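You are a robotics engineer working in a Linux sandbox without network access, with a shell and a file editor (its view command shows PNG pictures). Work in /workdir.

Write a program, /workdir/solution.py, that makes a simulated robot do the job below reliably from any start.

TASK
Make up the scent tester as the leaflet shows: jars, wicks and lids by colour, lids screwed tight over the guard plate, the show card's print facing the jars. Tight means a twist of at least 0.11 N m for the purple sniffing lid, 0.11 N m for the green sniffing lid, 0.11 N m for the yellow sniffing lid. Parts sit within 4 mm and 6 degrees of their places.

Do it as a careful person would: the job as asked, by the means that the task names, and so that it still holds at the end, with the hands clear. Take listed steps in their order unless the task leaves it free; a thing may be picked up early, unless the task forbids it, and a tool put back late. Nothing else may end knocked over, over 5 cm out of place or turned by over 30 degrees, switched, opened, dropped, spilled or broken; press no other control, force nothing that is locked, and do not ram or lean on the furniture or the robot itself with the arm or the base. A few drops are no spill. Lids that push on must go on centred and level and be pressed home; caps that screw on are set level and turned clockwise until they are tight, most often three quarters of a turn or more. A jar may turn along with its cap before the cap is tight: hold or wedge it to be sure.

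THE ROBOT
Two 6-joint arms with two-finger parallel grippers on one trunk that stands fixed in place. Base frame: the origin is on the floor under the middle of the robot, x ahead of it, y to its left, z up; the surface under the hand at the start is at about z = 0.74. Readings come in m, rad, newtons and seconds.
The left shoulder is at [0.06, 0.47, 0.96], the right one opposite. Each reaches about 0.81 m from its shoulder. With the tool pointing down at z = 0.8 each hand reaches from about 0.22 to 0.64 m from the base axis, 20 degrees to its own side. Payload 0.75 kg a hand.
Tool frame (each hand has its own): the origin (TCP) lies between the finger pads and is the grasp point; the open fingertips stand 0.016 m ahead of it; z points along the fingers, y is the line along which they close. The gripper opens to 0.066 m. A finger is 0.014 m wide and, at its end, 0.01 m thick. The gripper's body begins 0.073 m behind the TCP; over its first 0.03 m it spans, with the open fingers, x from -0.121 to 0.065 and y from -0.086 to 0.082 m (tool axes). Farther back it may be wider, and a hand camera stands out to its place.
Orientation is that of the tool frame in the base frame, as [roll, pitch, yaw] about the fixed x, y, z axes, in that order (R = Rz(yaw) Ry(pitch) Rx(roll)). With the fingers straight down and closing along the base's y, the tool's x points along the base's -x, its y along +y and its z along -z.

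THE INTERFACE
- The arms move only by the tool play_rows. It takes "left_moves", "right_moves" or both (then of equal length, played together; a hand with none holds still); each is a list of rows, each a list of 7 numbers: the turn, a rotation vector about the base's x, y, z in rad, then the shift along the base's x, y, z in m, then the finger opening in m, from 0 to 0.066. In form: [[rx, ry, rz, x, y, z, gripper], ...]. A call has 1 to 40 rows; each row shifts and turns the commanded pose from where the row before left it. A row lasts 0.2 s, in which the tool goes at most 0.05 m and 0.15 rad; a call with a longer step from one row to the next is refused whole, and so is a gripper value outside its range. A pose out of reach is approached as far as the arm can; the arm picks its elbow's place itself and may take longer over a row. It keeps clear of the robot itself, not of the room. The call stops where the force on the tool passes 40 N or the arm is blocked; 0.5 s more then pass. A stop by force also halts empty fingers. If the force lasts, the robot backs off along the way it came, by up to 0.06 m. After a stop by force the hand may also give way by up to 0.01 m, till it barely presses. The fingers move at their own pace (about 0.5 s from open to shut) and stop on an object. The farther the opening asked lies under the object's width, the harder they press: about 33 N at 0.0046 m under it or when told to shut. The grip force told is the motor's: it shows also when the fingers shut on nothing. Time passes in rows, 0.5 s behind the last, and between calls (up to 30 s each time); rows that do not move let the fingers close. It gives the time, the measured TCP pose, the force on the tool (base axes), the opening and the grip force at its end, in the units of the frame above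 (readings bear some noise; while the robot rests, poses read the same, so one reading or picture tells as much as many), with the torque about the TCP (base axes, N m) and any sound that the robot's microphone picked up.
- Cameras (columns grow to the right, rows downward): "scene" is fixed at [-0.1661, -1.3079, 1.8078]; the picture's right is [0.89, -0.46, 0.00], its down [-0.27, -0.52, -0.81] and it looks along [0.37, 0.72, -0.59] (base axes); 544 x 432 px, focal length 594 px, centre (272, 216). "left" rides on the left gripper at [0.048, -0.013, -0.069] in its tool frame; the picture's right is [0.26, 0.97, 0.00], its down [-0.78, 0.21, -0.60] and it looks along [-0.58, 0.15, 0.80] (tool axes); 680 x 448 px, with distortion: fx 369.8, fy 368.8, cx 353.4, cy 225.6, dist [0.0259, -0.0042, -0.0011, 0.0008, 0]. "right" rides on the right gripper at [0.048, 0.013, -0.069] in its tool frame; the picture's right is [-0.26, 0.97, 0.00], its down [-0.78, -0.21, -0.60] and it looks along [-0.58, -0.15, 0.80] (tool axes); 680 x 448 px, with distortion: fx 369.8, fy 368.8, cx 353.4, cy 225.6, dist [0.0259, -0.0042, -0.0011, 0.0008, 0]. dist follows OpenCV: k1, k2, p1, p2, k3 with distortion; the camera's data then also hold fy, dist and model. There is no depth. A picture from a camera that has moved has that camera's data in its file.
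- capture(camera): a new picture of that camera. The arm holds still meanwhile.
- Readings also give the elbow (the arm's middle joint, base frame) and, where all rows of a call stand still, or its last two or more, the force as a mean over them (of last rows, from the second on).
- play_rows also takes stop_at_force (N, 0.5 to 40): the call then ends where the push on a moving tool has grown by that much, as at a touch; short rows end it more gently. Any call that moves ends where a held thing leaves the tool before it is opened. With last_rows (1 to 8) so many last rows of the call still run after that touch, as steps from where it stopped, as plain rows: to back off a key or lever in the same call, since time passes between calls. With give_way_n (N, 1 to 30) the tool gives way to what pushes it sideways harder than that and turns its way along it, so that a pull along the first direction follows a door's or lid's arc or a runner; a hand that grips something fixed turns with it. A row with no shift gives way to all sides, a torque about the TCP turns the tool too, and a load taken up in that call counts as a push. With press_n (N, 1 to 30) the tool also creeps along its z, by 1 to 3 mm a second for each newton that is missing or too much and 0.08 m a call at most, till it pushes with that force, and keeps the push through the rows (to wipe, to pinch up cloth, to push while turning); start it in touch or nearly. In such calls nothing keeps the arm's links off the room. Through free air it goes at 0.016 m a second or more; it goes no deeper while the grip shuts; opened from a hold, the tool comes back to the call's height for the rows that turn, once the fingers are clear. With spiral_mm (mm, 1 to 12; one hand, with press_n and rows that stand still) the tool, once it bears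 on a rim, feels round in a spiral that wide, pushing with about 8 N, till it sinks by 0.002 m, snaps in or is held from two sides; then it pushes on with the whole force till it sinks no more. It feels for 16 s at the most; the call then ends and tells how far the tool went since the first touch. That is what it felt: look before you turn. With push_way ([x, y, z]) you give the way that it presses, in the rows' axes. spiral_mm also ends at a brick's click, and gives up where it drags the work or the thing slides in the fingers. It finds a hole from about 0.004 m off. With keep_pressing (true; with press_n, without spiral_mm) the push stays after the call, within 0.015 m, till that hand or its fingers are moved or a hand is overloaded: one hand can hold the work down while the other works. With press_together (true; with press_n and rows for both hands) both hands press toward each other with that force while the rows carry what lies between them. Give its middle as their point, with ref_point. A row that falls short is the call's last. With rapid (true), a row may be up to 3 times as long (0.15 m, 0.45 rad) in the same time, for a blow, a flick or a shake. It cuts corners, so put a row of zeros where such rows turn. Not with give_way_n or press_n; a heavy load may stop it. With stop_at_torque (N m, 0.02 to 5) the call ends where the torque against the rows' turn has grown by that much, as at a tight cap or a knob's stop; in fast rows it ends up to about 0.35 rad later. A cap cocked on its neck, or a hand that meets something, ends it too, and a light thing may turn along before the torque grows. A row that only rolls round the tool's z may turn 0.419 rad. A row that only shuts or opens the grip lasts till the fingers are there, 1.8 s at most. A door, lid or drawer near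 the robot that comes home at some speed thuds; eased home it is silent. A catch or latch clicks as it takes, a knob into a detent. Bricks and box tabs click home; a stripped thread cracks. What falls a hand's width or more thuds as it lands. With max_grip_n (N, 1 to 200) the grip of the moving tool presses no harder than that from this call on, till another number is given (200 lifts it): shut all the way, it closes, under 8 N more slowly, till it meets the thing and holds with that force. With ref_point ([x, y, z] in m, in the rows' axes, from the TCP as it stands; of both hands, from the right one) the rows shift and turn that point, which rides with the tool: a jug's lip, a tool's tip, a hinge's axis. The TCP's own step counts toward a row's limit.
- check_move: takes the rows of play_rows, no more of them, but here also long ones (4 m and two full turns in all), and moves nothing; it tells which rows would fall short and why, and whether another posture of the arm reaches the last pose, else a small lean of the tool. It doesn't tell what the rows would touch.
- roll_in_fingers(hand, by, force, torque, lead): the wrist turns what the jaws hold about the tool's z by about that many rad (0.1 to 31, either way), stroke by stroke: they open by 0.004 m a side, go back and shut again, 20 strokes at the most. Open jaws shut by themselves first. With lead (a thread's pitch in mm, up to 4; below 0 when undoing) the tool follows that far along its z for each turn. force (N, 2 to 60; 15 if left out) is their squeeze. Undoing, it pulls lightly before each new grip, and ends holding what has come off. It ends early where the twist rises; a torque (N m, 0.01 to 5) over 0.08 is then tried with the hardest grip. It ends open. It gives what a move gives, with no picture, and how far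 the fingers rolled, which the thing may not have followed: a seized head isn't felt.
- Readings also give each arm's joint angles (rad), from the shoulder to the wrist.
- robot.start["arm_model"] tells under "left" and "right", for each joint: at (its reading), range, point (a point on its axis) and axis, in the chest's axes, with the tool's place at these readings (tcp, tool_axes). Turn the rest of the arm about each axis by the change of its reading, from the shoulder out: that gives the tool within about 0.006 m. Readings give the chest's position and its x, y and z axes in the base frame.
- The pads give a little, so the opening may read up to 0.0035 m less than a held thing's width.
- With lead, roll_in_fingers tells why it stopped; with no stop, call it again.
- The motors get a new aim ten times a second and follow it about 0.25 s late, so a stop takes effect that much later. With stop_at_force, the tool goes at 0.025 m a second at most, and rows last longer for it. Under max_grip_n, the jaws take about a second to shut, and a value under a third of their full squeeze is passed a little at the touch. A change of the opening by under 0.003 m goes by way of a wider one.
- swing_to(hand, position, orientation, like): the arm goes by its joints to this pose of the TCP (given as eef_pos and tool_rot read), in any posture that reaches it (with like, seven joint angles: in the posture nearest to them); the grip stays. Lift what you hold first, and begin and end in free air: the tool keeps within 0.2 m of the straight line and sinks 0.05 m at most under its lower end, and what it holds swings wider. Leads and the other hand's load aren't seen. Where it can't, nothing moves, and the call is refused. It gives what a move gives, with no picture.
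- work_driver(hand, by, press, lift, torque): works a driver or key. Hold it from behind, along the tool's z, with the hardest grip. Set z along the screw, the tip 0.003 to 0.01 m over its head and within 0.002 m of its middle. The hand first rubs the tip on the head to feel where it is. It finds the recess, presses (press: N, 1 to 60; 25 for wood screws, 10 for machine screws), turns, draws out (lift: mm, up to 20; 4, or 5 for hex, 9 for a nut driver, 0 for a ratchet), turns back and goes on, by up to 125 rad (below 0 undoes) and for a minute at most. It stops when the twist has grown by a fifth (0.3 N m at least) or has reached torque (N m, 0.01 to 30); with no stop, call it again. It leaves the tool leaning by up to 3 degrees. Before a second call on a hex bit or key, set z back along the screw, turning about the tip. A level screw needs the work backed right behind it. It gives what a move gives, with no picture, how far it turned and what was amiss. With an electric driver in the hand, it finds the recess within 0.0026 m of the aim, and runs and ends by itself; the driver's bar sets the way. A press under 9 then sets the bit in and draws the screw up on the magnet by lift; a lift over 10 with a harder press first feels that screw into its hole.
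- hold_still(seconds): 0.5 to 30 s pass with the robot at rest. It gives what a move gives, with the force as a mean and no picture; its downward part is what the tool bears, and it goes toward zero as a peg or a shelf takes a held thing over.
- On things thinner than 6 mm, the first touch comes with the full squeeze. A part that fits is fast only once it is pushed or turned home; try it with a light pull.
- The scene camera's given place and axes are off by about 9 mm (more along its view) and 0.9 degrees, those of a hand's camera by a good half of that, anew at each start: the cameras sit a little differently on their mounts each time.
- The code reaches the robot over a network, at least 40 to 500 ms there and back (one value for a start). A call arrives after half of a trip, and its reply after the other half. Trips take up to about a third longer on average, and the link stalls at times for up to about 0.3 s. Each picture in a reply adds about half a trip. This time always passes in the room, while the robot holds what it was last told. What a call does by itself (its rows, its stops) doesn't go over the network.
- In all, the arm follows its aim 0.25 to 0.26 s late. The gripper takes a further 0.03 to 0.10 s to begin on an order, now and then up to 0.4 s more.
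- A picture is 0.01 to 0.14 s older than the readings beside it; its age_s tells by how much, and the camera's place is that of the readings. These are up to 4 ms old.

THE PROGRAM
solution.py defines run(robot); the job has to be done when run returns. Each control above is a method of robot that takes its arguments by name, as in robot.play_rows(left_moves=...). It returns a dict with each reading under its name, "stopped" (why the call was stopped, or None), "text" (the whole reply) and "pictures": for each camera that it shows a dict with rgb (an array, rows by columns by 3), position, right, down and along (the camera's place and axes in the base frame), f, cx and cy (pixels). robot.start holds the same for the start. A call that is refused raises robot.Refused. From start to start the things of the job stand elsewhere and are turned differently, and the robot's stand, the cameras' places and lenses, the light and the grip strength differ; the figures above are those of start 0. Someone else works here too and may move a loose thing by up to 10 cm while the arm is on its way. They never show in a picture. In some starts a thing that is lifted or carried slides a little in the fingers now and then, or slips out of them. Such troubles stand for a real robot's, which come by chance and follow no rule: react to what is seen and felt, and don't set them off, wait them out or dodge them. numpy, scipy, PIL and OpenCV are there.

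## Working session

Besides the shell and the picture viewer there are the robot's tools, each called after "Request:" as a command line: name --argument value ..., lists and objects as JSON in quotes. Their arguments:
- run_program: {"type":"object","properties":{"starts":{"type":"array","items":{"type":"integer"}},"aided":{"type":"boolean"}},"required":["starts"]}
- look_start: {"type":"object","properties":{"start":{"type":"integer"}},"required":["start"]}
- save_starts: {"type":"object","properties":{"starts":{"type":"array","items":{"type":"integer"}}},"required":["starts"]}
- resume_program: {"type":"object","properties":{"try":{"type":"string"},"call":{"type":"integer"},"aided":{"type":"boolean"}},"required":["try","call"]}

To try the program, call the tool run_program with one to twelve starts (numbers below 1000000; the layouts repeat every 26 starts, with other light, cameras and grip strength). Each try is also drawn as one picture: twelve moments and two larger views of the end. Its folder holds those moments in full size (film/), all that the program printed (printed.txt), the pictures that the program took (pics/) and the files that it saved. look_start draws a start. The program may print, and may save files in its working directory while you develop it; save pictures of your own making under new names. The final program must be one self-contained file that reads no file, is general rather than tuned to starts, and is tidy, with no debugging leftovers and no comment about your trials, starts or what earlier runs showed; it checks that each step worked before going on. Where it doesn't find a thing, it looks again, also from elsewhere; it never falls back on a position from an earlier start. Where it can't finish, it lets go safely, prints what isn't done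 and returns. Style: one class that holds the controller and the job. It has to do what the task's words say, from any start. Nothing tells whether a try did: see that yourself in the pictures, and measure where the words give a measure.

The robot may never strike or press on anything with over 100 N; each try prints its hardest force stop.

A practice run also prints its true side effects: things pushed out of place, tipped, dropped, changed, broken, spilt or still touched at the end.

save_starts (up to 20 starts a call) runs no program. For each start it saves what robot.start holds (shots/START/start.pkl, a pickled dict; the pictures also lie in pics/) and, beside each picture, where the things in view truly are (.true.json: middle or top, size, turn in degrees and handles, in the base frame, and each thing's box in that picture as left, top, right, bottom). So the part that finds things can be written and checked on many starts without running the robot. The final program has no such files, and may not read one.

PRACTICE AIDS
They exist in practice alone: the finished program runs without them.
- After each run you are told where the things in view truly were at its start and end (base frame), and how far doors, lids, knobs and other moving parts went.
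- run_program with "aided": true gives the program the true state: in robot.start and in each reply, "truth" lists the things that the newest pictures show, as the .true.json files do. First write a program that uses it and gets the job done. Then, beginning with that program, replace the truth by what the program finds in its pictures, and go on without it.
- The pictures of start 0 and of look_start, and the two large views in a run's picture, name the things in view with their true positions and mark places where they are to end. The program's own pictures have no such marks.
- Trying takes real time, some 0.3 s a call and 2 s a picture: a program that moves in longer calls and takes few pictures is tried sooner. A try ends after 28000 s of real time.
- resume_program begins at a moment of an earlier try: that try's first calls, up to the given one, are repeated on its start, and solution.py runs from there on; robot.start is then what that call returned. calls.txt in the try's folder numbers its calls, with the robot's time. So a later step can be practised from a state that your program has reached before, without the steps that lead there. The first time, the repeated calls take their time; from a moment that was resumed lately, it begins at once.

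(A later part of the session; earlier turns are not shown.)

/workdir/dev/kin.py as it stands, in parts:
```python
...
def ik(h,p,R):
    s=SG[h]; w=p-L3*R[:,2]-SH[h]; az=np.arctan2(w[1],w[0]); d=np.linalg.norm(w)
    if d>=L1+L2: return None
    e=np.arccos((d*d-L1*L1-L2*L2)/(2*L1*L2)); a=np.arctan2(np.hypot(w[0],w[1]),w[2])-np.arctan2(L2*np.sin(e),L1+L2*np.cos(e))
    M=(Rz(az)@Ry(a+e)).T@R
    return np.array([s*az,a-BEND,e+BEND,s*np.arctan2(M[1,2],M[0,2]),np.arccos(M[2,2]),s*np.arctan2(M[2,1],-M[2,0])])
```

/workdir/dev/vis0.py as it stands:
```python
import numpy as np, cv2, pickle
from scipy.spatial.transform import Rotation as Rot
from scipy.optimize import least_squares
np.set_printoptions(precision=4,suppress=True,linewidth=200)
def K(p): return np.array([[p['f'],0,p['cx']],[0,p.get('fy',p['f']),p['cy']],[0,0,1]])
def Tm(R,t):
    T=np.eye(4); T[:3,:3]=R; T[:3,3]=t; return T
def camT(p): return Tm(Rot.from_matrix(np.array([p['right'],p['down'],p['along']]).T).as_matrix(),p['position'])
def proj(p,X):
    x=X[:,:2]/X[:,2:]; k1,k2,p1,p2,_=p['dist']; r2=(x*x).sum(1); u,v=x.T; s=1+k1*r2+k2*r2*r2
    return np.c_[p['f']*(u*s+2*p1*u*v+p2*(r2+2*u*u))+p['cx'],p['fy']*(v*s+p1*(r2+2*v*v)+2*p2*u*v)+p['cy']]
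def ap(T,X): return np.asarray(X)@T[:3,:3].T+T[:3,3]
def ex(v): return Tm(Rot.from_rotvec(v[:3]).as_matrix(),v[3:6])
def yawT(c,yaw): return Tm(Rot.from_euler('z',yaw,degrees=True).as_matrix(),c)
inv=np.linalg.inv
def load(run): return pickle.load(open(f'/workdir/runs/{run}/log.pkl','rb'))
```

Request:
run_program --starts '[1,2,4]' --aided true

```text
start 1: the program ran to its end; ended at 181 s after 190 calls; force stops 0; side effects: none; picture: runs/005_start1/film.png
truly, at the start (base frame, m): tester base middle [0.417, 0.062, 0.754], turned -87.0 degrees; purple scent jar middle [0.627, 0.214, 0.77], turned -129.0 degrees; purple scent wick middle [0.534, 0.261, 0.762], turned 129.0 degrees; green scent jar middle [0.339, 0.272, 0.77], turned 177.0 degrees; green scent wick middle [0.535, 0.345, 0.762], turned 124.0 degrees; yellow scent jar middle [0.471, 0.219, 0.77], turned -62.0 degrees; yellow scent wick middle [0.412, 0.244, 0.762], turned 55.0 degrees; guard plate middle [0.607, 0.041, 0.747], turned -70.0 degrees; teal show card middle [0.601, -0.172, 0.801], turned -81.0 degrees; purple sniffing lid middle [0.429, -0.255, 0.748], turned -12.0 degrees; green sniffing lid middle [0.478, -0.131, 0.748], turned 36.0 degrees; yellow sniffing lid middle [0.361, -0.145, 0.748], turned 22.0 degrees; small left-foot grey bear slipper middle [0.387, 0.511, 0.773], turned -88.0 degrees; purple size ticket middle [0.541, 0.505, 0.767], turned -90.0 degrees; grey size ticket middle [0.577, 0.505, 0.767], turned -90.0 degrees; ticket holder middle [0.595, 0.505, 0.75], turned -90.0 degrees
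truly, at the end (base frame, m): tester base middle [0.417, 0.062, 0.754], turned -87.0 degrees; purple scent jar middle [0.627, 0.214, 0.77], turned -129.0 degrees; green scent jar middle [0.339, 0.272, 0.77], turned 177.0 degrees; green scent wick middle [0.535, 0.345, 0.762], turned 124.0 degrees; yellow scent jar middle [0.471, 0.219, 0.77], turned -62.0 degrees; yellow scent wick middle [0.412, 0.244, 0.762], turned 55.0 degrees; guard plate middle [0.607, 0.041, 0.747], turned -70.0 degrees; teal show card middle [0.601, -0.172, 0.801], turned -81.0 degrees; purple sniffing lid middle [0.429, -0.255, 0.748], turned -12.0 degrees; green sniffing lid middle [0.478, -0.131, 0.748], turned 36.0 degrees; yellow sniffing lid middle [0.361, -0.145, 0.748], turned 22.0 degrees; small left-foot grey bear slipper middle [0.387, 0.511, 0.773], turned -88.0 degrees; small right-foot purple rabbit slipper middle [0.387, 0.608, 0.768], turned 85.0 degrees; deep shelf board middle [0.396, -0.588, 0.753], turned -90.0 degrees; purple size ticket middle [0.541, 0.505, 0.767], turned -90.0 degrees; grey size ticket middle [0.577, 0.505, 0.767], turned -90.0 degrees
[0.3615 0.0049 0.862 ] err mm [-2.7 -2.8 -4.3] deg [-0.31  1.28  0.15] F [0.4, 0.9, 1.2] M [-0.02, -0.01, -0.01] op 0.0659 None []
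right t 164.8 cmd [0.3566 0.0083 0.864 ] err mm [-0.4 -4.7 -6.3] deg [-0.41  1.35  0.15] F [-3.2, -4.6, -2.3] M [0.11, -0.14, 0.03] op 0.0659 None []
right t 165.6 cmd [0.3566 0.0083 0.866 ] err mm [-0.7 -5.  -8.2] deg [-0.5   1.41  0.15] F [-0.4, -0.7, -0.4] M [0.16, -0.12, -0.02] op 0.0659 None []
right t 166.5 cmd [0.3566 0.0083 0.868 ] err mm [-1.5 -5.9 -9.6] deg [-0.84  1.63  0.15] F [-2.9, -6.6, -2.4] M [0.12, -0.15, 0.03] op 0.0659 None []
right t 167.3 cmd [0.3566 0.0083 0.87  ] err mm [ -1.4  -5.9 -10. ] deg [-0.84  1.63  0.15] F [-3.5, -6.3, -2.8] M [0.16, -0.09, 0.01] op 0.0659 None []
right t 168.2 cmd [0.3566 0.0083 0.872 ] err mm [ -1.4  -5.4 -10.2] deg [-0.84  1.63  0.15] F [-4.4, -6.5, -2.0] M [0.15, -0.1, 0.03] op 0.0659 None []
right t 169.0 cmd [0.3566 0.0083 0.874 ] err mm [ -1.2  -4.8 -10.1] deg [-0.74  1.57  0.15] F [-0.7, -1.0, -1.5] M [0.17, -0.1, 0.03] op 0.0659 None []
right t 170.1 cmd [0.3566 0.0083 0.872 ] err mm [-1.3 -4.6 -7.9] deg [-0.74  1.57  0.15] F [-0.8, -2.0, -0.5] M [-0.05, 0.01, 0.01] op 0.0659 None []
right t 171.0 cmd [0.3566 0.0083 0.87  ] err mm [-1.1 -4.3 -5.8] deg [-0.65  1.51  0.15] F [2.4, 2.6, 0.0] M [-0.19, 0.13, 0.03] op 0.0659 None []
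right t 171.8 cmd [0.3566 0.0083 0.868 ] err mm [-1.  -4.3 -5.3] deg [-0.5   1.41  0.15] F [5.3, 7.3, 0.2] M [-0.18, 0.11, 0.01] op 0.0659 None []
right t 172.7 cmd [0.3566 0.0083 0.866 ] err mm [-0.6 -3.6 -4.1] deg [-0.41  1.35  0.15] F [3.7, 6.6, 0.9] M [-0.18, 0.11, 0.0] op 0.0659 None []
right t 173.6 cmd [0.3566 0.0083 0.864 ] err mm [-0.4 -3.2 -2.5] deg [-0.17  1.19  0.16] F [4.2, 5.2, 1.3] M [-0.19, 0.05, 0.01] op 0.0659 None []
right t 174.4 cmd [0.3566 0.0083 0.862 ] err mm [-0.4 -3.4 -1.5] deg [-0.17  1.19  0.16] F [3.0, 5.5, 2.4] M [-0.17, 0.12, 0.03] op 0.0659 None []
right t 175.3 cmd [0.3566 0.0083 0.86  ] err mm [-0.8 -3.7 -2.5] deg [-0.17  1.19  0.16] F [3.0, 7.3, 1.4] M [-0.21, 0.07, 0.01] op 0.0659 None []
right t 176.2 cmd [0.3566 0.0083 0.858 ] err mm [-1.  -3.9 -1.4] deg [-0.07  1.12  0.16] F [3.6, 5.7, 2.3] M [-0.14, 0.11, 0.0] op 0.0659 None []
right t 177.1 cmd [0.3566 0.0083 0.856 ] err mm [-0.6 -3.7 -0.6] deg [-0.07  1.12  0.16] F [2.8, 4.1, 1.9] M [-0.18, 0.1, 0.02] op 0.0659 None []
right t 180.7 cmd [ 0.3  -0.35  1.  ] err mm [1.  1.6 4.8] deg [0.38 0.52 0.38] F [6.5, 2.5, 1.3] M [0.1, -0.15, -0.06] op 0.0659 None []

start 2: the program ran to its end; ended at 187 s after 190 calls; force stops 0; side effects: none; picture: runs/005_start2/film.png
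truly, at the start (base frame, m): tester base middle [0.457, 0.034, 0.754], turned -83.0 degrees; purple scent jar middle [0.517, 0.242, 0.77], turned -95.0 degrees; purple scent wick middle [0.419, 0.359, 0.762], turned 108.0 degrees; green scent jar middle [0.398, 0.303, 0.77], turned -12.0 degrees; green scent wick middle [0.595, 0.307, 0.762], turned 28.0 degrees; yellow scent jar middle [0.481, 0.183, 0.77], turned -177.0 degrees; yellow scent wick middle [0.46, 0.356, 0.762], turned -68.0 degrees; guard plate middle [0.656, 0.058, 0.747], turned 95.0 degrees; teal show card middle [0.632, -0.231, 0.801], turned -111.0 degrees; purple sniffing lid middle [0.418, -0.292, 0.748], turned 6.0 degrees; green sniffing lid middle [0.46, -0.178, 0.748], turned 73.0 degrees; yellow sniffing lid middle [0.376, -0.168, 0.748], turned 112.0 degrees; small left-foot grey bear slipper middle [0.387, 0.511, 0.773], turned -88.0 degrees; purple size ticket middle [0.541, 0.505, 0.767], turned -90.0 degrees; grey size ticket middle [0.577, 0.505, 0.767], turned -90.0 degrees; pink size ticket middle [0.613, 0.505, 0.767], turned -90.0 degrees
truly, at the end (base frame, m): tester base middle [0.457, 0.034, 0.754], turned -83.0 degrees; purple scent jar middle [0.517, 0.242, 0.77], turned -95.0 degrees; purple scent wick middle [0.419, 0.359, 0.762], turned 108.0 degrees; green scent jar middle [0.398, 0.303, 0.77], turned -12.0 degrees; green scent wick middle [0.595, 0.307, 0.762], turned 28.0 degrees; yellow scent jar middle [0.481, 0.183, 0.77], turned -177.0 degrees; yellow scent wick middle [0.46, 0.356, 0.762], turned -68.0 degrees; guard plate middle [0.656, 0.058, 0.747], turned 95.0 degrees; teal show card middle [0.632, -0.231, 0.801], turned -111.0 degrees; purple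 sniffing lid middle [0.418, -0.292, 0.748], turned 6.0 degrees; green sniffing lid middle [0.46, -0.178, 0.748], turned 73.0 degrees; yellow sniffing lid middle [0.376, -0.168, 0.748], turned 112.0 degrees; small left-foot grey bear slipper middle [0.387, 0.511, 0.773], turned -88.0 degrees; deep shelf board middle [0.396, -0.588, 0.753], turned -90.0 degrees; purple size ticket middle [0.541, 0.505, 0.767], turned -90.0 degrees; grey size ticket middle [0.577, 0.505, 0.767], turned -90.0 degrees
.06  1.09 -0.29] F [-2.7, -3.1, -0.6] M [0.09, -0.11, -0.01] op 0.0656 None []
right t 170.8 cmd [ 0.3926 -0.015   0.864 ] err mm [-0.5 -4.6 -5.2] deg [ 0.01  1.13 -0.06] F [-1.6, -1.8, -1.5] M [0.07, -0.12, 0.02] op 0.0656 None []
right t 171.7 cmd [ 0.3926 -0.015   0.866 ] err mm [-1.  -5.2 -6.7] deg [-0.17  1.27 -0.06] F [-6.7, -8.4, -2.4] M [0.15, -0.15, 0.01] op 0.0656 None []
right t 172.6 cmd [ 0.3926 -0.015   0.868 ] err mm [-1.1 -5.3 -8.5] deg [-0.21  1.3  -0.07] F [-2.8, -4.6, -2.1] M [0.19, -0.13, -0.03] op 0.0656 None []
right t 173.5 cmd [ 0.3926 -0.015   0.87  ] err mm [-0.8 -4.8 -7.2] deg [-0.21  1.3  -0.07] F [-6.8, -8.3, -2.5] M [0.18, -0.18, 0.05] op 0.0656 None []
right t 174.4 cmd [ 0.3926 -0.015   0.872 ] err mm [-1.1 -5.1 -8.8] deg [-0.3   1.38 -0.07] F [-4.0, -4.2, -2.3] M [0.17, -0.14, -0.03] op 0.0656 None []
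right t 175.3 cmd [ 0.3926 -0.015   0.874 ] err mm [ -1.3  -4.9 -10.5] deg [-0.3   1.38 -0.07] F [-1.2, -0.5, -1.5] M [0.18, -0.16, -0.01] op 0.0656 None []
right t 176.4 cmd [ 0.3926 -0.015   0.872 ] err mm [-1.1 -4.9 -7.4] deg [-0.3   1.38 -0.07] F [-3.7, -3.8, -2.0] M [0.05, -0.07, 0.01] op 0.0656 None []
right t 177.3 cmd [ 0.3926 -0.015   0.87  ] err mm [-1.1 -4.8 -5.2] deg [-0.3   1.38 -0.07] F [-4.0, -5.3, -2.2] M [-0.09, 0.03, 0.03] op 0.0656 None []
right t 178.2 cmd [ 0.3926 -0.015   0.868 ] err mm [-0.5 -3.6 -3.6] deg [ 0.01  1.13 -0.06] F [5.3, 7.8, 1.7] M [-0.19, 0.08, 0.04] op 0.0656 None []
right t 179.1 cmd [ 0.3926 -0.015   0.866 ] err mm [-0.5 -3.5 -3.9] deg [ 0.06  1.09 -0.06] F [5.7, 7.5, 2.4] M [-0.15, 0.14, 0.04] op 0.0656 None []
right t 180.1 cmd [ 0.3926 -0.015   0.864 ] err mm [-0.5 -3.9 -3.3] deg [ 0.06  1.09 -0.06] F [5.2, 6.5, 1.3] M [-0.16, 0.15, 0.03] op 0.0656 None []
right t 180.9 cmd [ 0.3926 -0.015   0.862 ] err mm [-0.5 -4.  -1.5] deg [ 0.06  1.09 -0.06] F [-2.0, -2.2, 0.3] M [-0.14, 0.1, 0.01] op 0.0656 None []
right t 181.8 cmd [ 0.3926 -0.015   0.86  ] err mm [-0.3 -3.7  0.4] deg [ 0.15  1.02 -0.06] F [-0.2, -0.9, 1.4] M [-0.17, 0.14, 0.03] op 0.0656 None []
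right t 182.7 cmd [ 0.3926 -0.015   0.858 ] err mm [ 0.2 -3.1  2.1] deg [ 0.33  0.88 -0.06] F [0.0, -0.9, 1.5] M [-0.23, 0.1, 0.02] op 0.0656 None []
right t 183.6 cmd [ 0.3926 -0.015   0.856 ] err mm [ 0.5 -2.   3.7] deg [ 0.55  0.7  -0.06] F [2.0, 4.3, 2.8] M [-0.19, 0.14, 0.02] op 0.0656 None []
right t 187.2 cmd [ 0.3  -0.35  1.  ] err mm [2.5 2.  6.2] deg [0.49 0.12 0.43] F [6.6, 2.5, 1.2] M [0.06, -0.23, 0.02] op 0.0656 None []

start 4: the program ran to its end; ended at 195 s after 190 calls; force stops 0; side effects: none; picture: runs/005_start4/film.png
truly, at the start (base frame, m): tester base middle [0.448, -0.035, 0.754], turned 85.0 degrees; purple scent jar middle [0.659, 0.216, 0.77], turned 54.0 degrees; purple scent wick middle [0.591, 0.175, 0.762], turned -137.0 degrees; green scent jar middle [0.373, 0.125, 0.77], turned 0.0 degrees; green scent wick middle [0.501, 0.243, 0.762], turned 113.0 degrees; yellow scent jar middle [0.666, 0.12, 0.77], turned -14.0 degrees; yellow scent wick middle [0.336, 0.189, 0.762], turned -122.0 degrees; guard plate middle [0.59, -0.008, 0.747], turned -86.0 degrees; teal show card middle [0.659, -0.226, 0.801], turned -89.0 degrees; purple sniffing lid middle [0.368, -0.308, 0.748], turned 87.0 degrees; green sniffing lid middle [0.367, -0.196, 0.748], turned 128.0 degrees; yellow sniffing lid middle [0.525, -0.238, 0.748], turned -63.0 degrees; small left-foot grey bear slipper middle [0.387, 0.461, 0.773], turned -88.0 degrees; card holder middle [0.66, -0.226, 0.752], turned -89.0 degrees; purple size ticket middle [0.541, 0.455, 0.767], turned -90.0 degrees; ticket holder middle [0.595, 0.455, 0.75], turned -90.0 degrees
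truly, at the end (base frame, m): tester base middle [0.448, -0.035, 0.754], turned 85.0 degrees; purple scent jar middle [0.659, 0.216, 0.77], turned 54.0 degrees; purple scent wick middle [0.591, 0.175, 0.762], turned -137.0 degrees; green scent wick middle [0.501, 0.243, 0.762], turned 113.0 degrees; yellow scent jar middle [0.666, 0.12, 0.77], turned -14.0 degrees; yellow scent wick middle [0.336, 0.189, 0.762], turned -122.0 degrees; guard plate middle [0.59, -0.008, 0.747], turned -86.0 degrees; teal show card middle [0.659, -0.226, 0.801], turned -89.0 degrees; purple sniffing lid middle [0.368, -0.308, 0.748], turned 87.0 degrees; green sniffing lid middle [0.367, -0.196, 0.748], turned 128.0 degrees; yellow sniffing lid middle [0.525, -0.238, 0.748], turned -63.0 degrees; small left-foot grey bear slipper middle [0.387, 0.461, 0.773], turned -88.0 degrees; small right-foot purple rabbit slipper middle [0.387, 0.558, 0.768], turned 85.0 degrees; purple size ticket middle [0.541, 0.455, 0.767], turned -90.0 degrees; grey size ticket middle [0.577, 0.455, 0.767], turned -90.0 degrees; deep shelf board middle [0.396, -0.638, 0.753], turned -90.0 degrees
eg [-0.25  1.27 -0.06] F [0.8, 1.9, -0.5] M [0.02, -0.08, -0.01] op 0.0659 None []
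right t 177.9 cmd [ 0.3808 -0.08    0.864 ] err mm [-0.7 -2.5 -8.5] deg [-0.38  1.38  0.06] F [0.2, -2.2, -2.5] M [0.15, -0.17, 0.07] op 0.0659 None []
right t 178.9 cmd [ 0.3808 -0.08    0.866 ] err mm [ -1.2  -3.2 -10.1] deg [-0.59  1.57 -0.  ] F [-0.4, -0.4, -3.1] M [0.15, -0.13, 0.01] op 0.0659 None []
right t 179.8 cmd [ 0.3808 -0.08    0.868 ] err mm [ -1.9  -3.  -11.9] deg [-0.68  1.65 -0.  ] F [-1.4, -0.7, -2.3] M [0.2, -0.11, 0.01] op 0.0659 None []
right t 180.7 cmd [ 0.3808 -0.08    0.87  ] err mm [ -2.4  -3.5 -13.5] deg [-0.81  1.76  0.05] F [-2.4, -1.4, -3.8] M [0.19, -0.09, 0.01] op 0.0659 None []
right t 181.6 cmd [ 0.3808 -0.08    0.872 ] err mm [ -2.7  -3.6 -14.8] deg [-0.97  1.75 -0.  ] F [-2.2, -2.6, -4.9] M [0.16, -0.12, 0.0] op 0.0659 None []
right t 182.6 cmd [ 0.3808 -0.08    0.874 ] err mm [ -3.   -3.6 -15.9] deg [-1.14  1.91 -0.  ] F [-0.9, -1.7, -4.6] M [0.19, -0.12, 0.01] op 0.0659 None []
right t 183.8 cmd [ 0.3808 -0.08    0.872 ] err mm [ -2.8  -3.5 -13.5] deg [-1.02  1.87  0.05] F [-0.3, -1.1, -3.4] M [-0.01, 0.1, 0.04] op 0.0659 None []
right t 184.8 cmd [ 0.3808 -0.08    0.87  ] err mm [ -2.3  -2.7 -10.9] deg [-0.85  1.72  0.05] F [0.3, 1.0, -2.4] M [-0.13, 0.14, 0.01] op 0.0659 None []
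right t 185.7 cmd [ 0.3808 -0.08    0.868 ] err mm [-2.  -2.1 -9. ] deg [-0.63  1.53 -0.  ] F [0.8, 0.7, 0.4] M [-0.14, 0.15, -0.02] op 0.0659 None []
right t 186.6 cmd [ 0.3808 -0.08    0.866 ] err mm [-1.2 -1.4 -6.8] deg [-0.47  1.46 -0.  ] F [1.1, 1.6, -0.1] M [-0.13, 0.17, 0.01] op 0.0659 None []
right t 187.5 cmd [ 0.3808 -0.08    0.864 ] err mm [-0.8 -0.8 -4.7] deg [-0.21  1.31  0.  ] F [2.0, 3.5, 0.5] M [-0.17, 0.17, 0.0] op 0.0659 None []
right t 188.5 cmd [ 0.3808 -0.08    0.862 ] err mm [-0.1 -0.1 -3. ] deg [0.01 1.04 0.  ] F [4.1, 5.5, 1.6] M [-0.14, 0.15, 0.01] op 0.0659 None []
right t 189.4 cmd [ 0.3808 -0.08    0.86  ] err mm [ 0.2  0.5 -1.5] deg [0.21 0.93 0.01] F [4.5, 5.1, 2.0] M [-0.15, 0.2, -0.03] op 0.0659 None []
right t 190.3 cmd [ 0.3808 -0.08    0.858 ] err mm [-0.1  0.4 -0.8] deg [0.26 0.89 0.01] F [3.3, 4.6, 1.9] M [-0.15, 0.18, -0.03] op 0.0659 None []
right t 191.2 cmd [ 0.3808 -0.08    0.856 ] err mm [-0.2  0.3  0.1] deg [0.34 0.81 0.01] F [2.5, 4.0, 2.0] M [-0.15, 0.16, -0.01] op 0.0659 None []
right t 194.5 cmd [ 0.3  -0.35  1.  ] err mm [3.1 5.  1.8] deg [0.32 0.12 0.32] F [6.1, 3.4, 0.5] M [0.13, -0.12, 0.0] op 0.0659 None []
```

```bash
ls -la /workdir/runs/*/log.pkl
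```

```text
-rw-r--r-- 1 agent agent 18127109 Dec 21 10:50 /workdir/runs/004_start0/log.pkl
-rw-r--r-- 1 agent agent 54033333 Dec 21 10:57 /workdir/runs/005_start1/log.pkl
-rw-r--r-- 1 agent agent 54033091 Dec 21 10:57 /workdir/runs/005_start2/log.pkl
-rw-r--r-- 1 agent agent 54028499 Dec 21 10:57 /workdir/runs/005_start4/log.pkl
```

```bash
cd /workdir/dev; python3 -c "import matplotlib; print(matplotlib.__version__)"; python3 - <<'E'
from vis0 import *; from kin import *
np.set_printoptions(precision=1,suppress=True,linewidth=200,formatter={'float':lambda v:'%6.1f'%v})
for run,h in (('005_start1','right'),('005_start4','left')):
    st,log,rec=load(run); q0=None; qc0=None
    for tag,hh,cmd,r in rec:
        if hh!=h: continue
        q=np.delete(r[h+'_joint angles'],2); p=np.array(r[h+'_eef_pos']); R=Rot.from_euler('xyz',r[h+'_tool_rot']).as_matrix()
        qc=ik(h,*cmd)
        if q0 is not None and (tag!='small' or run=='005_start1'): print('%5s'%tag,'dqc',1000*(qc-qc0),'dq',1000*(q-q0),'err',1000*(q-qc))
        q0,qc0=q,qc
E
```

```text
 view dqc [ 333.6 1058.4 -1029.0  327.4   -0.0 -962.8] dq [ 327.0 1048.0 -1007.0  336.0   -2.0 -960.0] err [ -13.2   -3.8    8.4   18.6   13.5   -4.9]
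 view dqc [  46.7 -170.8  311.6  110.6 -277.8  438.2] dq [  47.0 -135.0  307.0  111.0 -281.0  417.0] err [ -12.9   31.9    3.7   19.0   10.3  -26.1]
 view dqc [  93.5   73.0 -204.1  -25.9    1.3  947.6] dq [ 101.0   23.0 -176.0  -38.0  -23.0  960.0] err [  -5.5  -18.1   31.9    6.9  -14.0  -13.6]
 view dqc [  83.7 -289.2  531.6 -336.9 -286.1 -799.7] dq [  80.0 -248.0  498.0 -313.0 -256.0 -807.0] err [  -9.1   23.0   -1.7   30.8   16.0  -20.9]
 view dqc [  -7.3    3.7  -16.3 -407.1   21.4 -680.3] dq [  -8.0   -2.0  -37.0 -385.0   41.0 -708.0] err [  -9.8   17.3  -22.4   53.0   35.6  -48.7]
 view dqc [  -4.2  547.6 -1149.0  350.9 1009.2  567.7] dq [   1.0  512.0 -1103.0  312.0  966.0  604.0] err [  -4.6  -18.3   23.6   14.1   -7.5  -12.3]
 view dqc [  27.8 -205.6  570.4  -33.9 -562.3  148.6] dq [  20.0 -152.0  548.0  -23.0 -536.0  136.0] err [ -12.3   35.3    1.2   25.0   18.8  -24.9]
 view dqc [  40.3  272.1 -491.2 -243.4  364.3 -590.2] dq [  41.0  241.0 -508.0 -242.0  373.0 -573.0] err [ -11.7    4.2  -15.6   26.4   27.5   -7.7]
 view dqc [-408.2 -328.6  653.8  681.3 -387.0 -558.3] dq [-401.0 -288.0  646.0  660.0 -382.0 -544.0] err [  -4.4   44.8  -23.4    5.0   32.4    6.6]
 view dqc [ 376.1  295.2 -606.5 -723.9  307.3   92.6] dq [ 370.0  256.0 -604.0 -706.0  313.0   73.0] err [ -10.5    5.6  -20.9   22.9   38.1  -13.0]
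 view dqc [  78.3 -553.2 1036.1  240.2 -836.3 1466.4] dq [  80.0 -542.0 1068.0  241.0 -873.0 1445.0] err [  -8.8   16.8   11.0   23.7    1.4  -34.4]
 view dqc [-197.1    4.0   25.9 -208.6 -105.2 -1489.4] dq [-195.0    0.0   -5.0 -178.0  -63.0 -1511.0] err [  -6.7   12.9  -19.8   54.2   43.6  -55.9]
 view dqc [  89.0  431.9 -829.4  269.2  808.7  992.0] dq [  89.0  406.0 -791.0  225.0  764.0 1031.0] err [  -6.8  -13.1   18.6   10.0   -1.2  -17.0]
 fing dqc [   0.0    0.0    0.0    0.0    0.0    0.0] dq [   0.0    2.0   -2.0    2.0    2.0    2.0] err [  -6.8  -11.1   16.6   12.0    0.8  -15.0]
 fing dqc [   0.0    0.0    0.0    0.0    0.0    0.0] dq [   0.0    0.0   -1.0    2.0    0.0    0.0] err [  -6.8  -11.1   15.6   14.0    0.8  -15.0]
 fing dqc [   0.0    0.0    0.0    0.0    0.0    0.0] dq [   0.0    0.0    0.0    2.0    0.0    0.0] err [  -6.8  -11.1   15.6   16.0    0.8  -15.0]
 fing dqc [   0.0    0.0    0.0    0.0    0.0    0.0] dq [   0.0    2.0    0.0    0.0    0.0    2.0] err [  -6.8   -9.1   15.6   16.0    0.8  -13.0]
 fing dqc [   0.0    0.0    0.0    0.0    0.0    0.0] dq [   0.0    0.0    0.0    1.0    0.0    0.0] err [  -6.8   -9.1   15.6   17.0    0.8  -13.0]
 fing dqc [   0.0    0.0    0.0    0.0    0.0    0.0] dq [   0.0    0.0    0.0   -1.0    0.0    0.0] err [  -6.8   -9.1   15.6   16.0    0.8  -13.0]
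      dqc [   0.0    0.0    0.0    0.0    0.0    0.0] dq [   0.0    1.0   -2.0   -2.0    0.0    1.0] err [  -6.8   -8.1   13.6   14.0    0.8  -12.0]
small dqc [  -0.1   10.5  -19.9    0.0    9.4   -0.1] dq [   0.0    6.0  -16.0    2.0   11.0    0.0] err [  -6.6  -12.5   17.5   16.0    2.4  -11.9]
small dqc [  -0.1   10.8  -20.5    0.0    9.8   -0.1] dq [   0.0   15.0  -28.0    0.0   12.0    0.0] err [  -6.5   -8.3   10.1   16.0    4.6  -11.7]
small dqc [  -0.1   11.1  -21.2    0.0   10.1   -0.1] dq [   0.0   11.0  -19.0    0.0    9.0    0.0] err [  -6.4   -8.4   12.3   16.0    3.5  -11.6]
small dqc [  -0.1   11.5  -21.9    0.0   10.5   -0.1] dq [   0.0   10.0  -19.0    0.0    8.0    0.0] err [  -6.3   -9.8   15.2   16.0    1.1  -11.5]
small dqc [  -0.1   11.9  -22.8    0.0   10.9   -0.1] dq [   0.0   11.0  -23.0    0.0   11.0    0.0] err [  -6.1  -10.7   14.9   16.0    1.2  -11.4]
small dqc [  -0.1   12.3  -23.7    0.0   11.4   -0.1] dq [   0.0   12.0  -23.0    0.0   14.0    0.0] err [  -6.0  -11.0   15.6   16.0    3.8  -11.2]
small dqc [   0.1  -12.3   23.7    0.0  -11.4    0.1] dq [   0.0    0.0   11.0    0.0   -7.0    0.0] err [  -6.1    1.3    2.9   16.0    8.2  -11.4]
small dqc [   0.1  -11.9   22.8    0.0  -10.9    0.1] dq [   0.0   -2.0   24.0    0.0  -12.0    0.0] err [  -6.3   11.2    4.2   16.0    7.1  -11.5]
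small dqc [   0.1  -11.5   21.9    0.0  -10.5    0.1] dq [   0.0   -1.0   14.0    0.0   -6.0    0.0] err [  -6.4   21.6   -3.7   16.0   11.5  -11.6]
small dqc [   0.1  -11.1   21.2    0.0  -10.1    0.1] dq [   0.0    0.0   25.0    0.0  -10.0    0.0] err [  -6.5   32.7    0.1   16.0   11.6  -11.7]
small dqc [   0.1  -10.8   20.5    0.0   -9.8    0.1] dq [   0.0   -9.0   24.0    0.0  -14.0    0.0] err [  -6.6   34.5    3.5   16.0    7.4  -11.9]
small dqc [   0.1  -10.5   19.9    0.0   -9.4    0.1] dq [   0.0  -11.0   19.0    0.0   -9.0    0.0] err [  -6.8   33.9    2.6   16.0    7.8  -12.0]
small dqc [   0.1  -10.2   19.4    0.0   -9.2    0.1] dq [   0.0   -8.0   16.0    0.0   -7.0    0.0] err [  -6.9   36.2   -0.8   16.0   10.0  -12.1]
small dqc [   0.1  -10.0   18.9    0.0   -8.9    0.1] dq [   0.0  -13.0   25.0    0.0  -10.0    0.0] err [  -7.0   33.1    5.4   16.0    8.9  -12.2]
small dqc [   0.1   -9.7   18.4    0.0   -8.7    0.1] dq [   0.0  -12.0   20.0    0.0  -11.0    0.0] err [  -7.1   30.8    7.0   16.0    6.6  -12.4]
small dqc [   3.2   30.3  -57.4    0.0   27.1    3.2] dq [   2.0    2.0  -41.0    0.0   19.0    0.0] err [  -8.3    2.6   23.4   16.0   -1.5  -15.5]
small dqc [   3.6    0.4   -0.8    0.0    0.4    3.6] dq [   1.0    0.0   -6.0    0.0    2.0    2.0] err [ -10.9    2.1   18.2   16.0    0.1  -17.1]
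small dqc [   3.5    0.5   -0.9    0.0    0.4    3.5] dq [   4.0    0.0   -1.0    0.0    2.0    4.0] err [ -10.4    1.7   18.1   16.0    1.7  -16.6]
small dqc [   3.5    0.5   -1.0    0.0    0.5    3.5] dq [   3.0    0.0   -4.0    0.0    2.0    3.0] err [ -11.0    1.2   15.0   16.0    3.2  -17.2]
small dqc [   3.5    0.5   -1.0    0.0    0.5    3.5] dq [   4.0    0.0    0.0    0.0    0.0    4.0] err [ -10.5    0.6   16.0   16.0    2.7  -16.7]
small dqc [   3.5    0.6   -1.1    0.0    0.5    3.5] dq [   3.0    0.0    0.0    0.0    0.0    3.0] err [ -11.0    0.0   17.1   16.0    2.2  -17.3]
small dqc [  -3.5   -0.6    1.1    0.0   -0.5   -3.5] dq [   0.0    0.0   -2.0    0.0    0.0    0.0] err [  -7.5    0.6   14.0   16.0    2.7  -13.7]
small dqc [  -3.5   -0.5    1.0    0.0   -0.5   -3.5] dq [   0.0    0.0    0.0    0.0    0.0    0.0] err [  -4.0    1.2   13.0   16.0    3.2  -10.2]
small dqc [  -3.5   -0.5    1.0    0.0   -0.5   -3.5] dq [  -5.0    0.0    0.0    0.0    0.0   -5.0] err [  -5.4    1.7   12.1   16.0    3.7  -11.6]
small dqc [  -3.5   -0.5    0.9    0.0   -0.4   -3.5] dq [  -2.0    0.0    0.0    0.0    0.0   -2.0] err [  -3.9    2.1   11.2   16.0    4.1  -10.1]
small dqc [  -3.6   -0.4    0.8    0.0   -0.4   -3.6] dq [  -3.0    0.0    0.0    0.0    0.0   -3.0] err [  -3.3    2.6   10.4   16.0    4.5   -9.5]
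small dqc [  -3.6   -0.4    0.7    0.0   -0.4   -3.6] dq [  -4.0    0.0    0.0    0.0    0.0   -4.0] err [  -3.8    2.9    9.6   16.0    4.8  -10.0]
small dqc [  -3.6   -0.4    0.7    0.0   -0.3   -3.6] dq [  -3.0    0.0    0.0    0.0    1.0   -3.0] err [  -3.2    3.3    8.9   16.0    6.2   -9.4]
small dqc [  -3.6   -0.3    0.6    0.0   -0.3   -3.6] dq [  -4.0    0.0    0.0    0.0    0.0   -4.0] err [  -3.7    3.6    8.3   16.0    6.4   -9.9]
small dqc [  -3.6   -0.3    0.5    0.0   -0.3   -3.6] dq [  -5.0    0.0   -1.0    0.0    0.0   -3.0] err [  -5.1    3.9    6.8   16.0    6.7   -9.3]
small dqc [  10.7   -0.7   -5.4    0.0    6.1   10.7] dq [   5.0    0.0    0.0    0.0    2.0    5.0] err [ -10.8    4.6   12.2   16.0    2.6  -15.0]
small dqc [   0.0   -1.6   -3.7    0.0    5.3    0.0] dq [   2.0    0.0    0.0    0.0    2.0    0.0] err [  -8.8    6.2   15.9   16.0   -0.7  -15.0]
small dqc [   0.0   -1.6   -3.8    0.0    5.3   -0.0] dq [   0.0    0.0   -2.0    0.0    9.0    0.0] err [  -8.8    7.8   17.7   16.0    3.0  -15.0]
small dqc [   0.0   -1.5   -3.9    0.0    5.4    0.0] dq [   0.0    0.0   -5.0    0.0    5.0    0.0] err [  -8.8    9.3   16.5   16.0    2.6  -15.0]
small dqc [   0.0   -1.5   -3.9    0.0    5.4    0.0] dq [   0.0    2.0   -7.0    0.0    7.0    0.0] err [  -8.8   12.8   13.5   16.0    4.2  -15.0]
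small dqc [   0.0   -1.4   -4.0    0.0    5.5    0.0] dq [   0.0   -2.0   -6.0    0.0    3.0    0.0] err [  -8.8   12.2   11.5   16.0    1.7  -15.0]
small dqc [   0.0    1.4    4.0    0.0   -5.5    0.0] dq [   0.0    0.0   -1.0    0.0    0.0    0.0] err [  -8.8   10.8    6.5   16.0    7.2  -15.0]
small dqc [   0.0    1.5    3.9    0.0   -5.4   -0.0] dq [   0.0    0.0    0.0    0.0   -1.0    2.0] err [  -8.8    9.3    2.5   16.0   11.6  -13.0]
small dqc [   0.0    1.5    3.9    0.0   -5.4   -0.0] dq [   0.0    0.0    7.0    0.0   -7.0    0.0] err [  -8.8    7.8    5.7   16.0   10.0  -13.0]
small dqc [   0.0    1.6    3.8    0.0   -5.3    0.0] dq [   0.0    0.0    1.0    0.0   -6.0    0.0] err [  -8.8    6.2    2.9   16.0    9.3  -13.0]
small dqc [   0.0    1.6    3.7    0.0   -5.3   -0.0] dq [   0.0    0.0    2.0    0.0   -5.0    0.0] err [  -8.8    4.6    1.2   16.0    9.6  -13.0]
small dqc [   0.0    1.7    3.6    0.0   -5.3   -0.0] dq [   0.0    0.0    5.0    0.0   -5.0    0.0] err [  -8.8    2.9    2.6   16.0    9.8  -13.0]
small dqc [   0.0    1.7    3.5    0.0   -5.2   -0.0] dq [   0.0   -2.0   11.0    0.0  -11.0    0.0] err [  -8.8   -0.8   10.1   16.0    4.1  -13.0]
small dqc [   0.0    1.8    3.4    0.0   -5.2    0.0] dq [   0.0    0.0    3.0    0.0   -5.0    0.0] err [  -8.8   -2.5    9.7   16.0    4.2  -13.0]
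small dqc [   0.0    1.8    3.3    0.0   -5.1   -0.0] dq [   0.0    0.0    4.0    0.0   -3.0    0.0] err [  -8.8   -4.3   10.3   16.0    6.4  -13.0]
      dqc [-552.1 -1143.8 1185.9    0.0  -42.1  427.7] dq [-548.0 -1133.0 1154.0   -6.0  -28.0  426.0] err [  -4.6    6.5  -21.6   10.0   20.5  -14.6]
 view dqc [ 522.0  919.5 -1022.6  167.6    8.9  220.5] dq [ 513.0  890.0 -970.0  161.0  -19.0  216.0] err [  -4.6  -21.0   27.0   -1.6  -18.4   -0.2]
 view dqc [ 185.6  211.4 -323.6 -292.4  229.3  160.0] dq [ 188.0  210.0 -320.0 -285.0  227.0  159.0] err [  -2.3  -22.4   30.6    5.8  -20.6   -1.2]
 view dqc [-397.8 -234.3  555.9  462.9 -387.5 -1076.1] dq [-403.0 -192.0  513.0  472.0 -358.0 -1075.0] err [  -7.5   19.9  -12.3   14.9    8.9   -0.1]
 view dqc [-166.9  -54.6  159.4   71.1 -111.3 -854.8] dq [-169.0  -35.0  149.0   73.0  -75.0 -859.0] err [  -9.6   39.5  -22.7   16.7   45.1   -4.3]
 view dqc [  84.4   38.9 -240.9 -198.0  260.2  240.4] dq [  80.0   -2.0 -224.0 -183.0  238.0  236.0] err [ -14.0   -1.4   -5.8   31.8   22.9   -8.7]
 view dqc [ 112.7  262.7 -530.2  153.5  354.3 1167.2] dq [ 119.0  248.0 -501.0  134.0  321.0 1173.0] err [  -7.7  -16.1   23.3   12.3  -10.4   -2.9]
 view dqc [ -79.2 -284.7  670.8  -34.1 -515.6 -848.9] dq [ -79.0 -230.0  627.0  -24.0 -477.0 -849.0] err [  -7.5   38.6  -20.5   22.4   28.2   -3.0]
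 view dqc [ 122.4  177.8 -318.4 -398.9   95.8 -484.6] dq [ 119.0  155.0 -344.0 -390.0  128.0 -492.0] err [ -10.9   15.8  -46.2   31.2   60.5  -10.4]
 view dqc [ 112.9  -46.7   71.0 -240.8  -39.7   54.6] dq [ 112.0  -12.0   68.0 -232.0  -51.0   32.0] err [ -11.8   50.5  -49.1   40.1   49.2  -33.0]
 view dqc [  30.3 -191.2  261.9  464.6 -182.2 1566.1] dq [  38.0 -217.0  307.0  426.0 -225.0 1595.0] err [  -4.1   24.7   -4.1    1.5    6.5   -4.2]
 view dqc [-108.3  258.5 -581.1 -285.1  592.9 -1448.4] dq [-113.0  259.0 -635.0 -256.0  635.0 -1456.0] err [  -8.8   25.2  -57.9   30.6   48.6  -11.8]
 view dqc [ 121.2 -327.2  874.3 -222.6 -852.8  547.7] dq [ 113.0 -323.0  902.0 -191.0 -865.0  489.0] err [ -16.9   29.3  -30.2   62.2   36.4  -70.5]
 view dqc [ -51.0  389.0 -736.1  352.2  588.2  328.7] dq [ -38.0  340.0 -680.0  304.0  542.0  379.0] err [  -3.9  -19.7   25.9   14.0   -9.8  -20.2]
 fing dqc [   0.0    0.0    0.0    0.0    0.0    0.0] dq [  -2.0    4.0   -9.0    2.0    6.0    1.0] err [  -5.9  -15.7   16.9   16.0   -3.8  -19.2]
 fing dqc [   0.0    0.0    0.0    0.0    0.0    0.0] dq [   0.0    1.0   -5.0    0.0    5.0    4.0] err [  -5.9  -14.7   11.9   16.0    1.2  -15.2]
 fing dqc [   0.0    0.0    0.0    0.0    0.0    0.0] dq [   0.0    2.0   -2.0    5.0    0.0    2.0] err [  -5.9  -12.7    9.9   21.0    1.2  -13.2]
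 fing dqc [   0.0    0.0    0.0    0.0    0.0    0.0] dq [   0.0    2.0   -3.0    0.0    7.0    0.0] err [  -5.9  -10.7    6.9   21.0    8.2  -13.2]
 fing dqc [   0.0    0.0    0.0    0.0    0.0    0.0] dq [   0.0    0.0   -2.0   -4.0    0.0    0.0] err [  -5.9  -10.7    4.9   17.0    8.2  -13.2]
 fing dqc [   0.0    0.0    0.0    0.0    0.0    0.0] dq [   0.0    2.0    3.0    0.0   -9.0    0.0] err [  -5.9   -8.7    7.9   17.0   -0.8  -13.2]
      dqc [   0.0    0.0    0.0    0.0    0.0    0.0] dq [  -2.0    0.0    2.0    2.0    0.0    0.0] err [  -7.9   -8.7    9.9   19.0   -0.8  -13.2]
      dqc [-488.3 -1124.8 1149.7    0.0  -24.9  427.4] dq [-478.0 -1112.0 1122.0   -9.0  -21.0  433.0] err [   4.4    8.5  -25.6   10.0   11.5   -6.6]Traceback (most recent call last):
  File "<string>", line 1, in <module>
    import matplotlib; print(matplotlib.__version__)
    ^^^^^^^^^^^^^^^^^
ModuleNotFoundError: No module named 'matplotlib'
```

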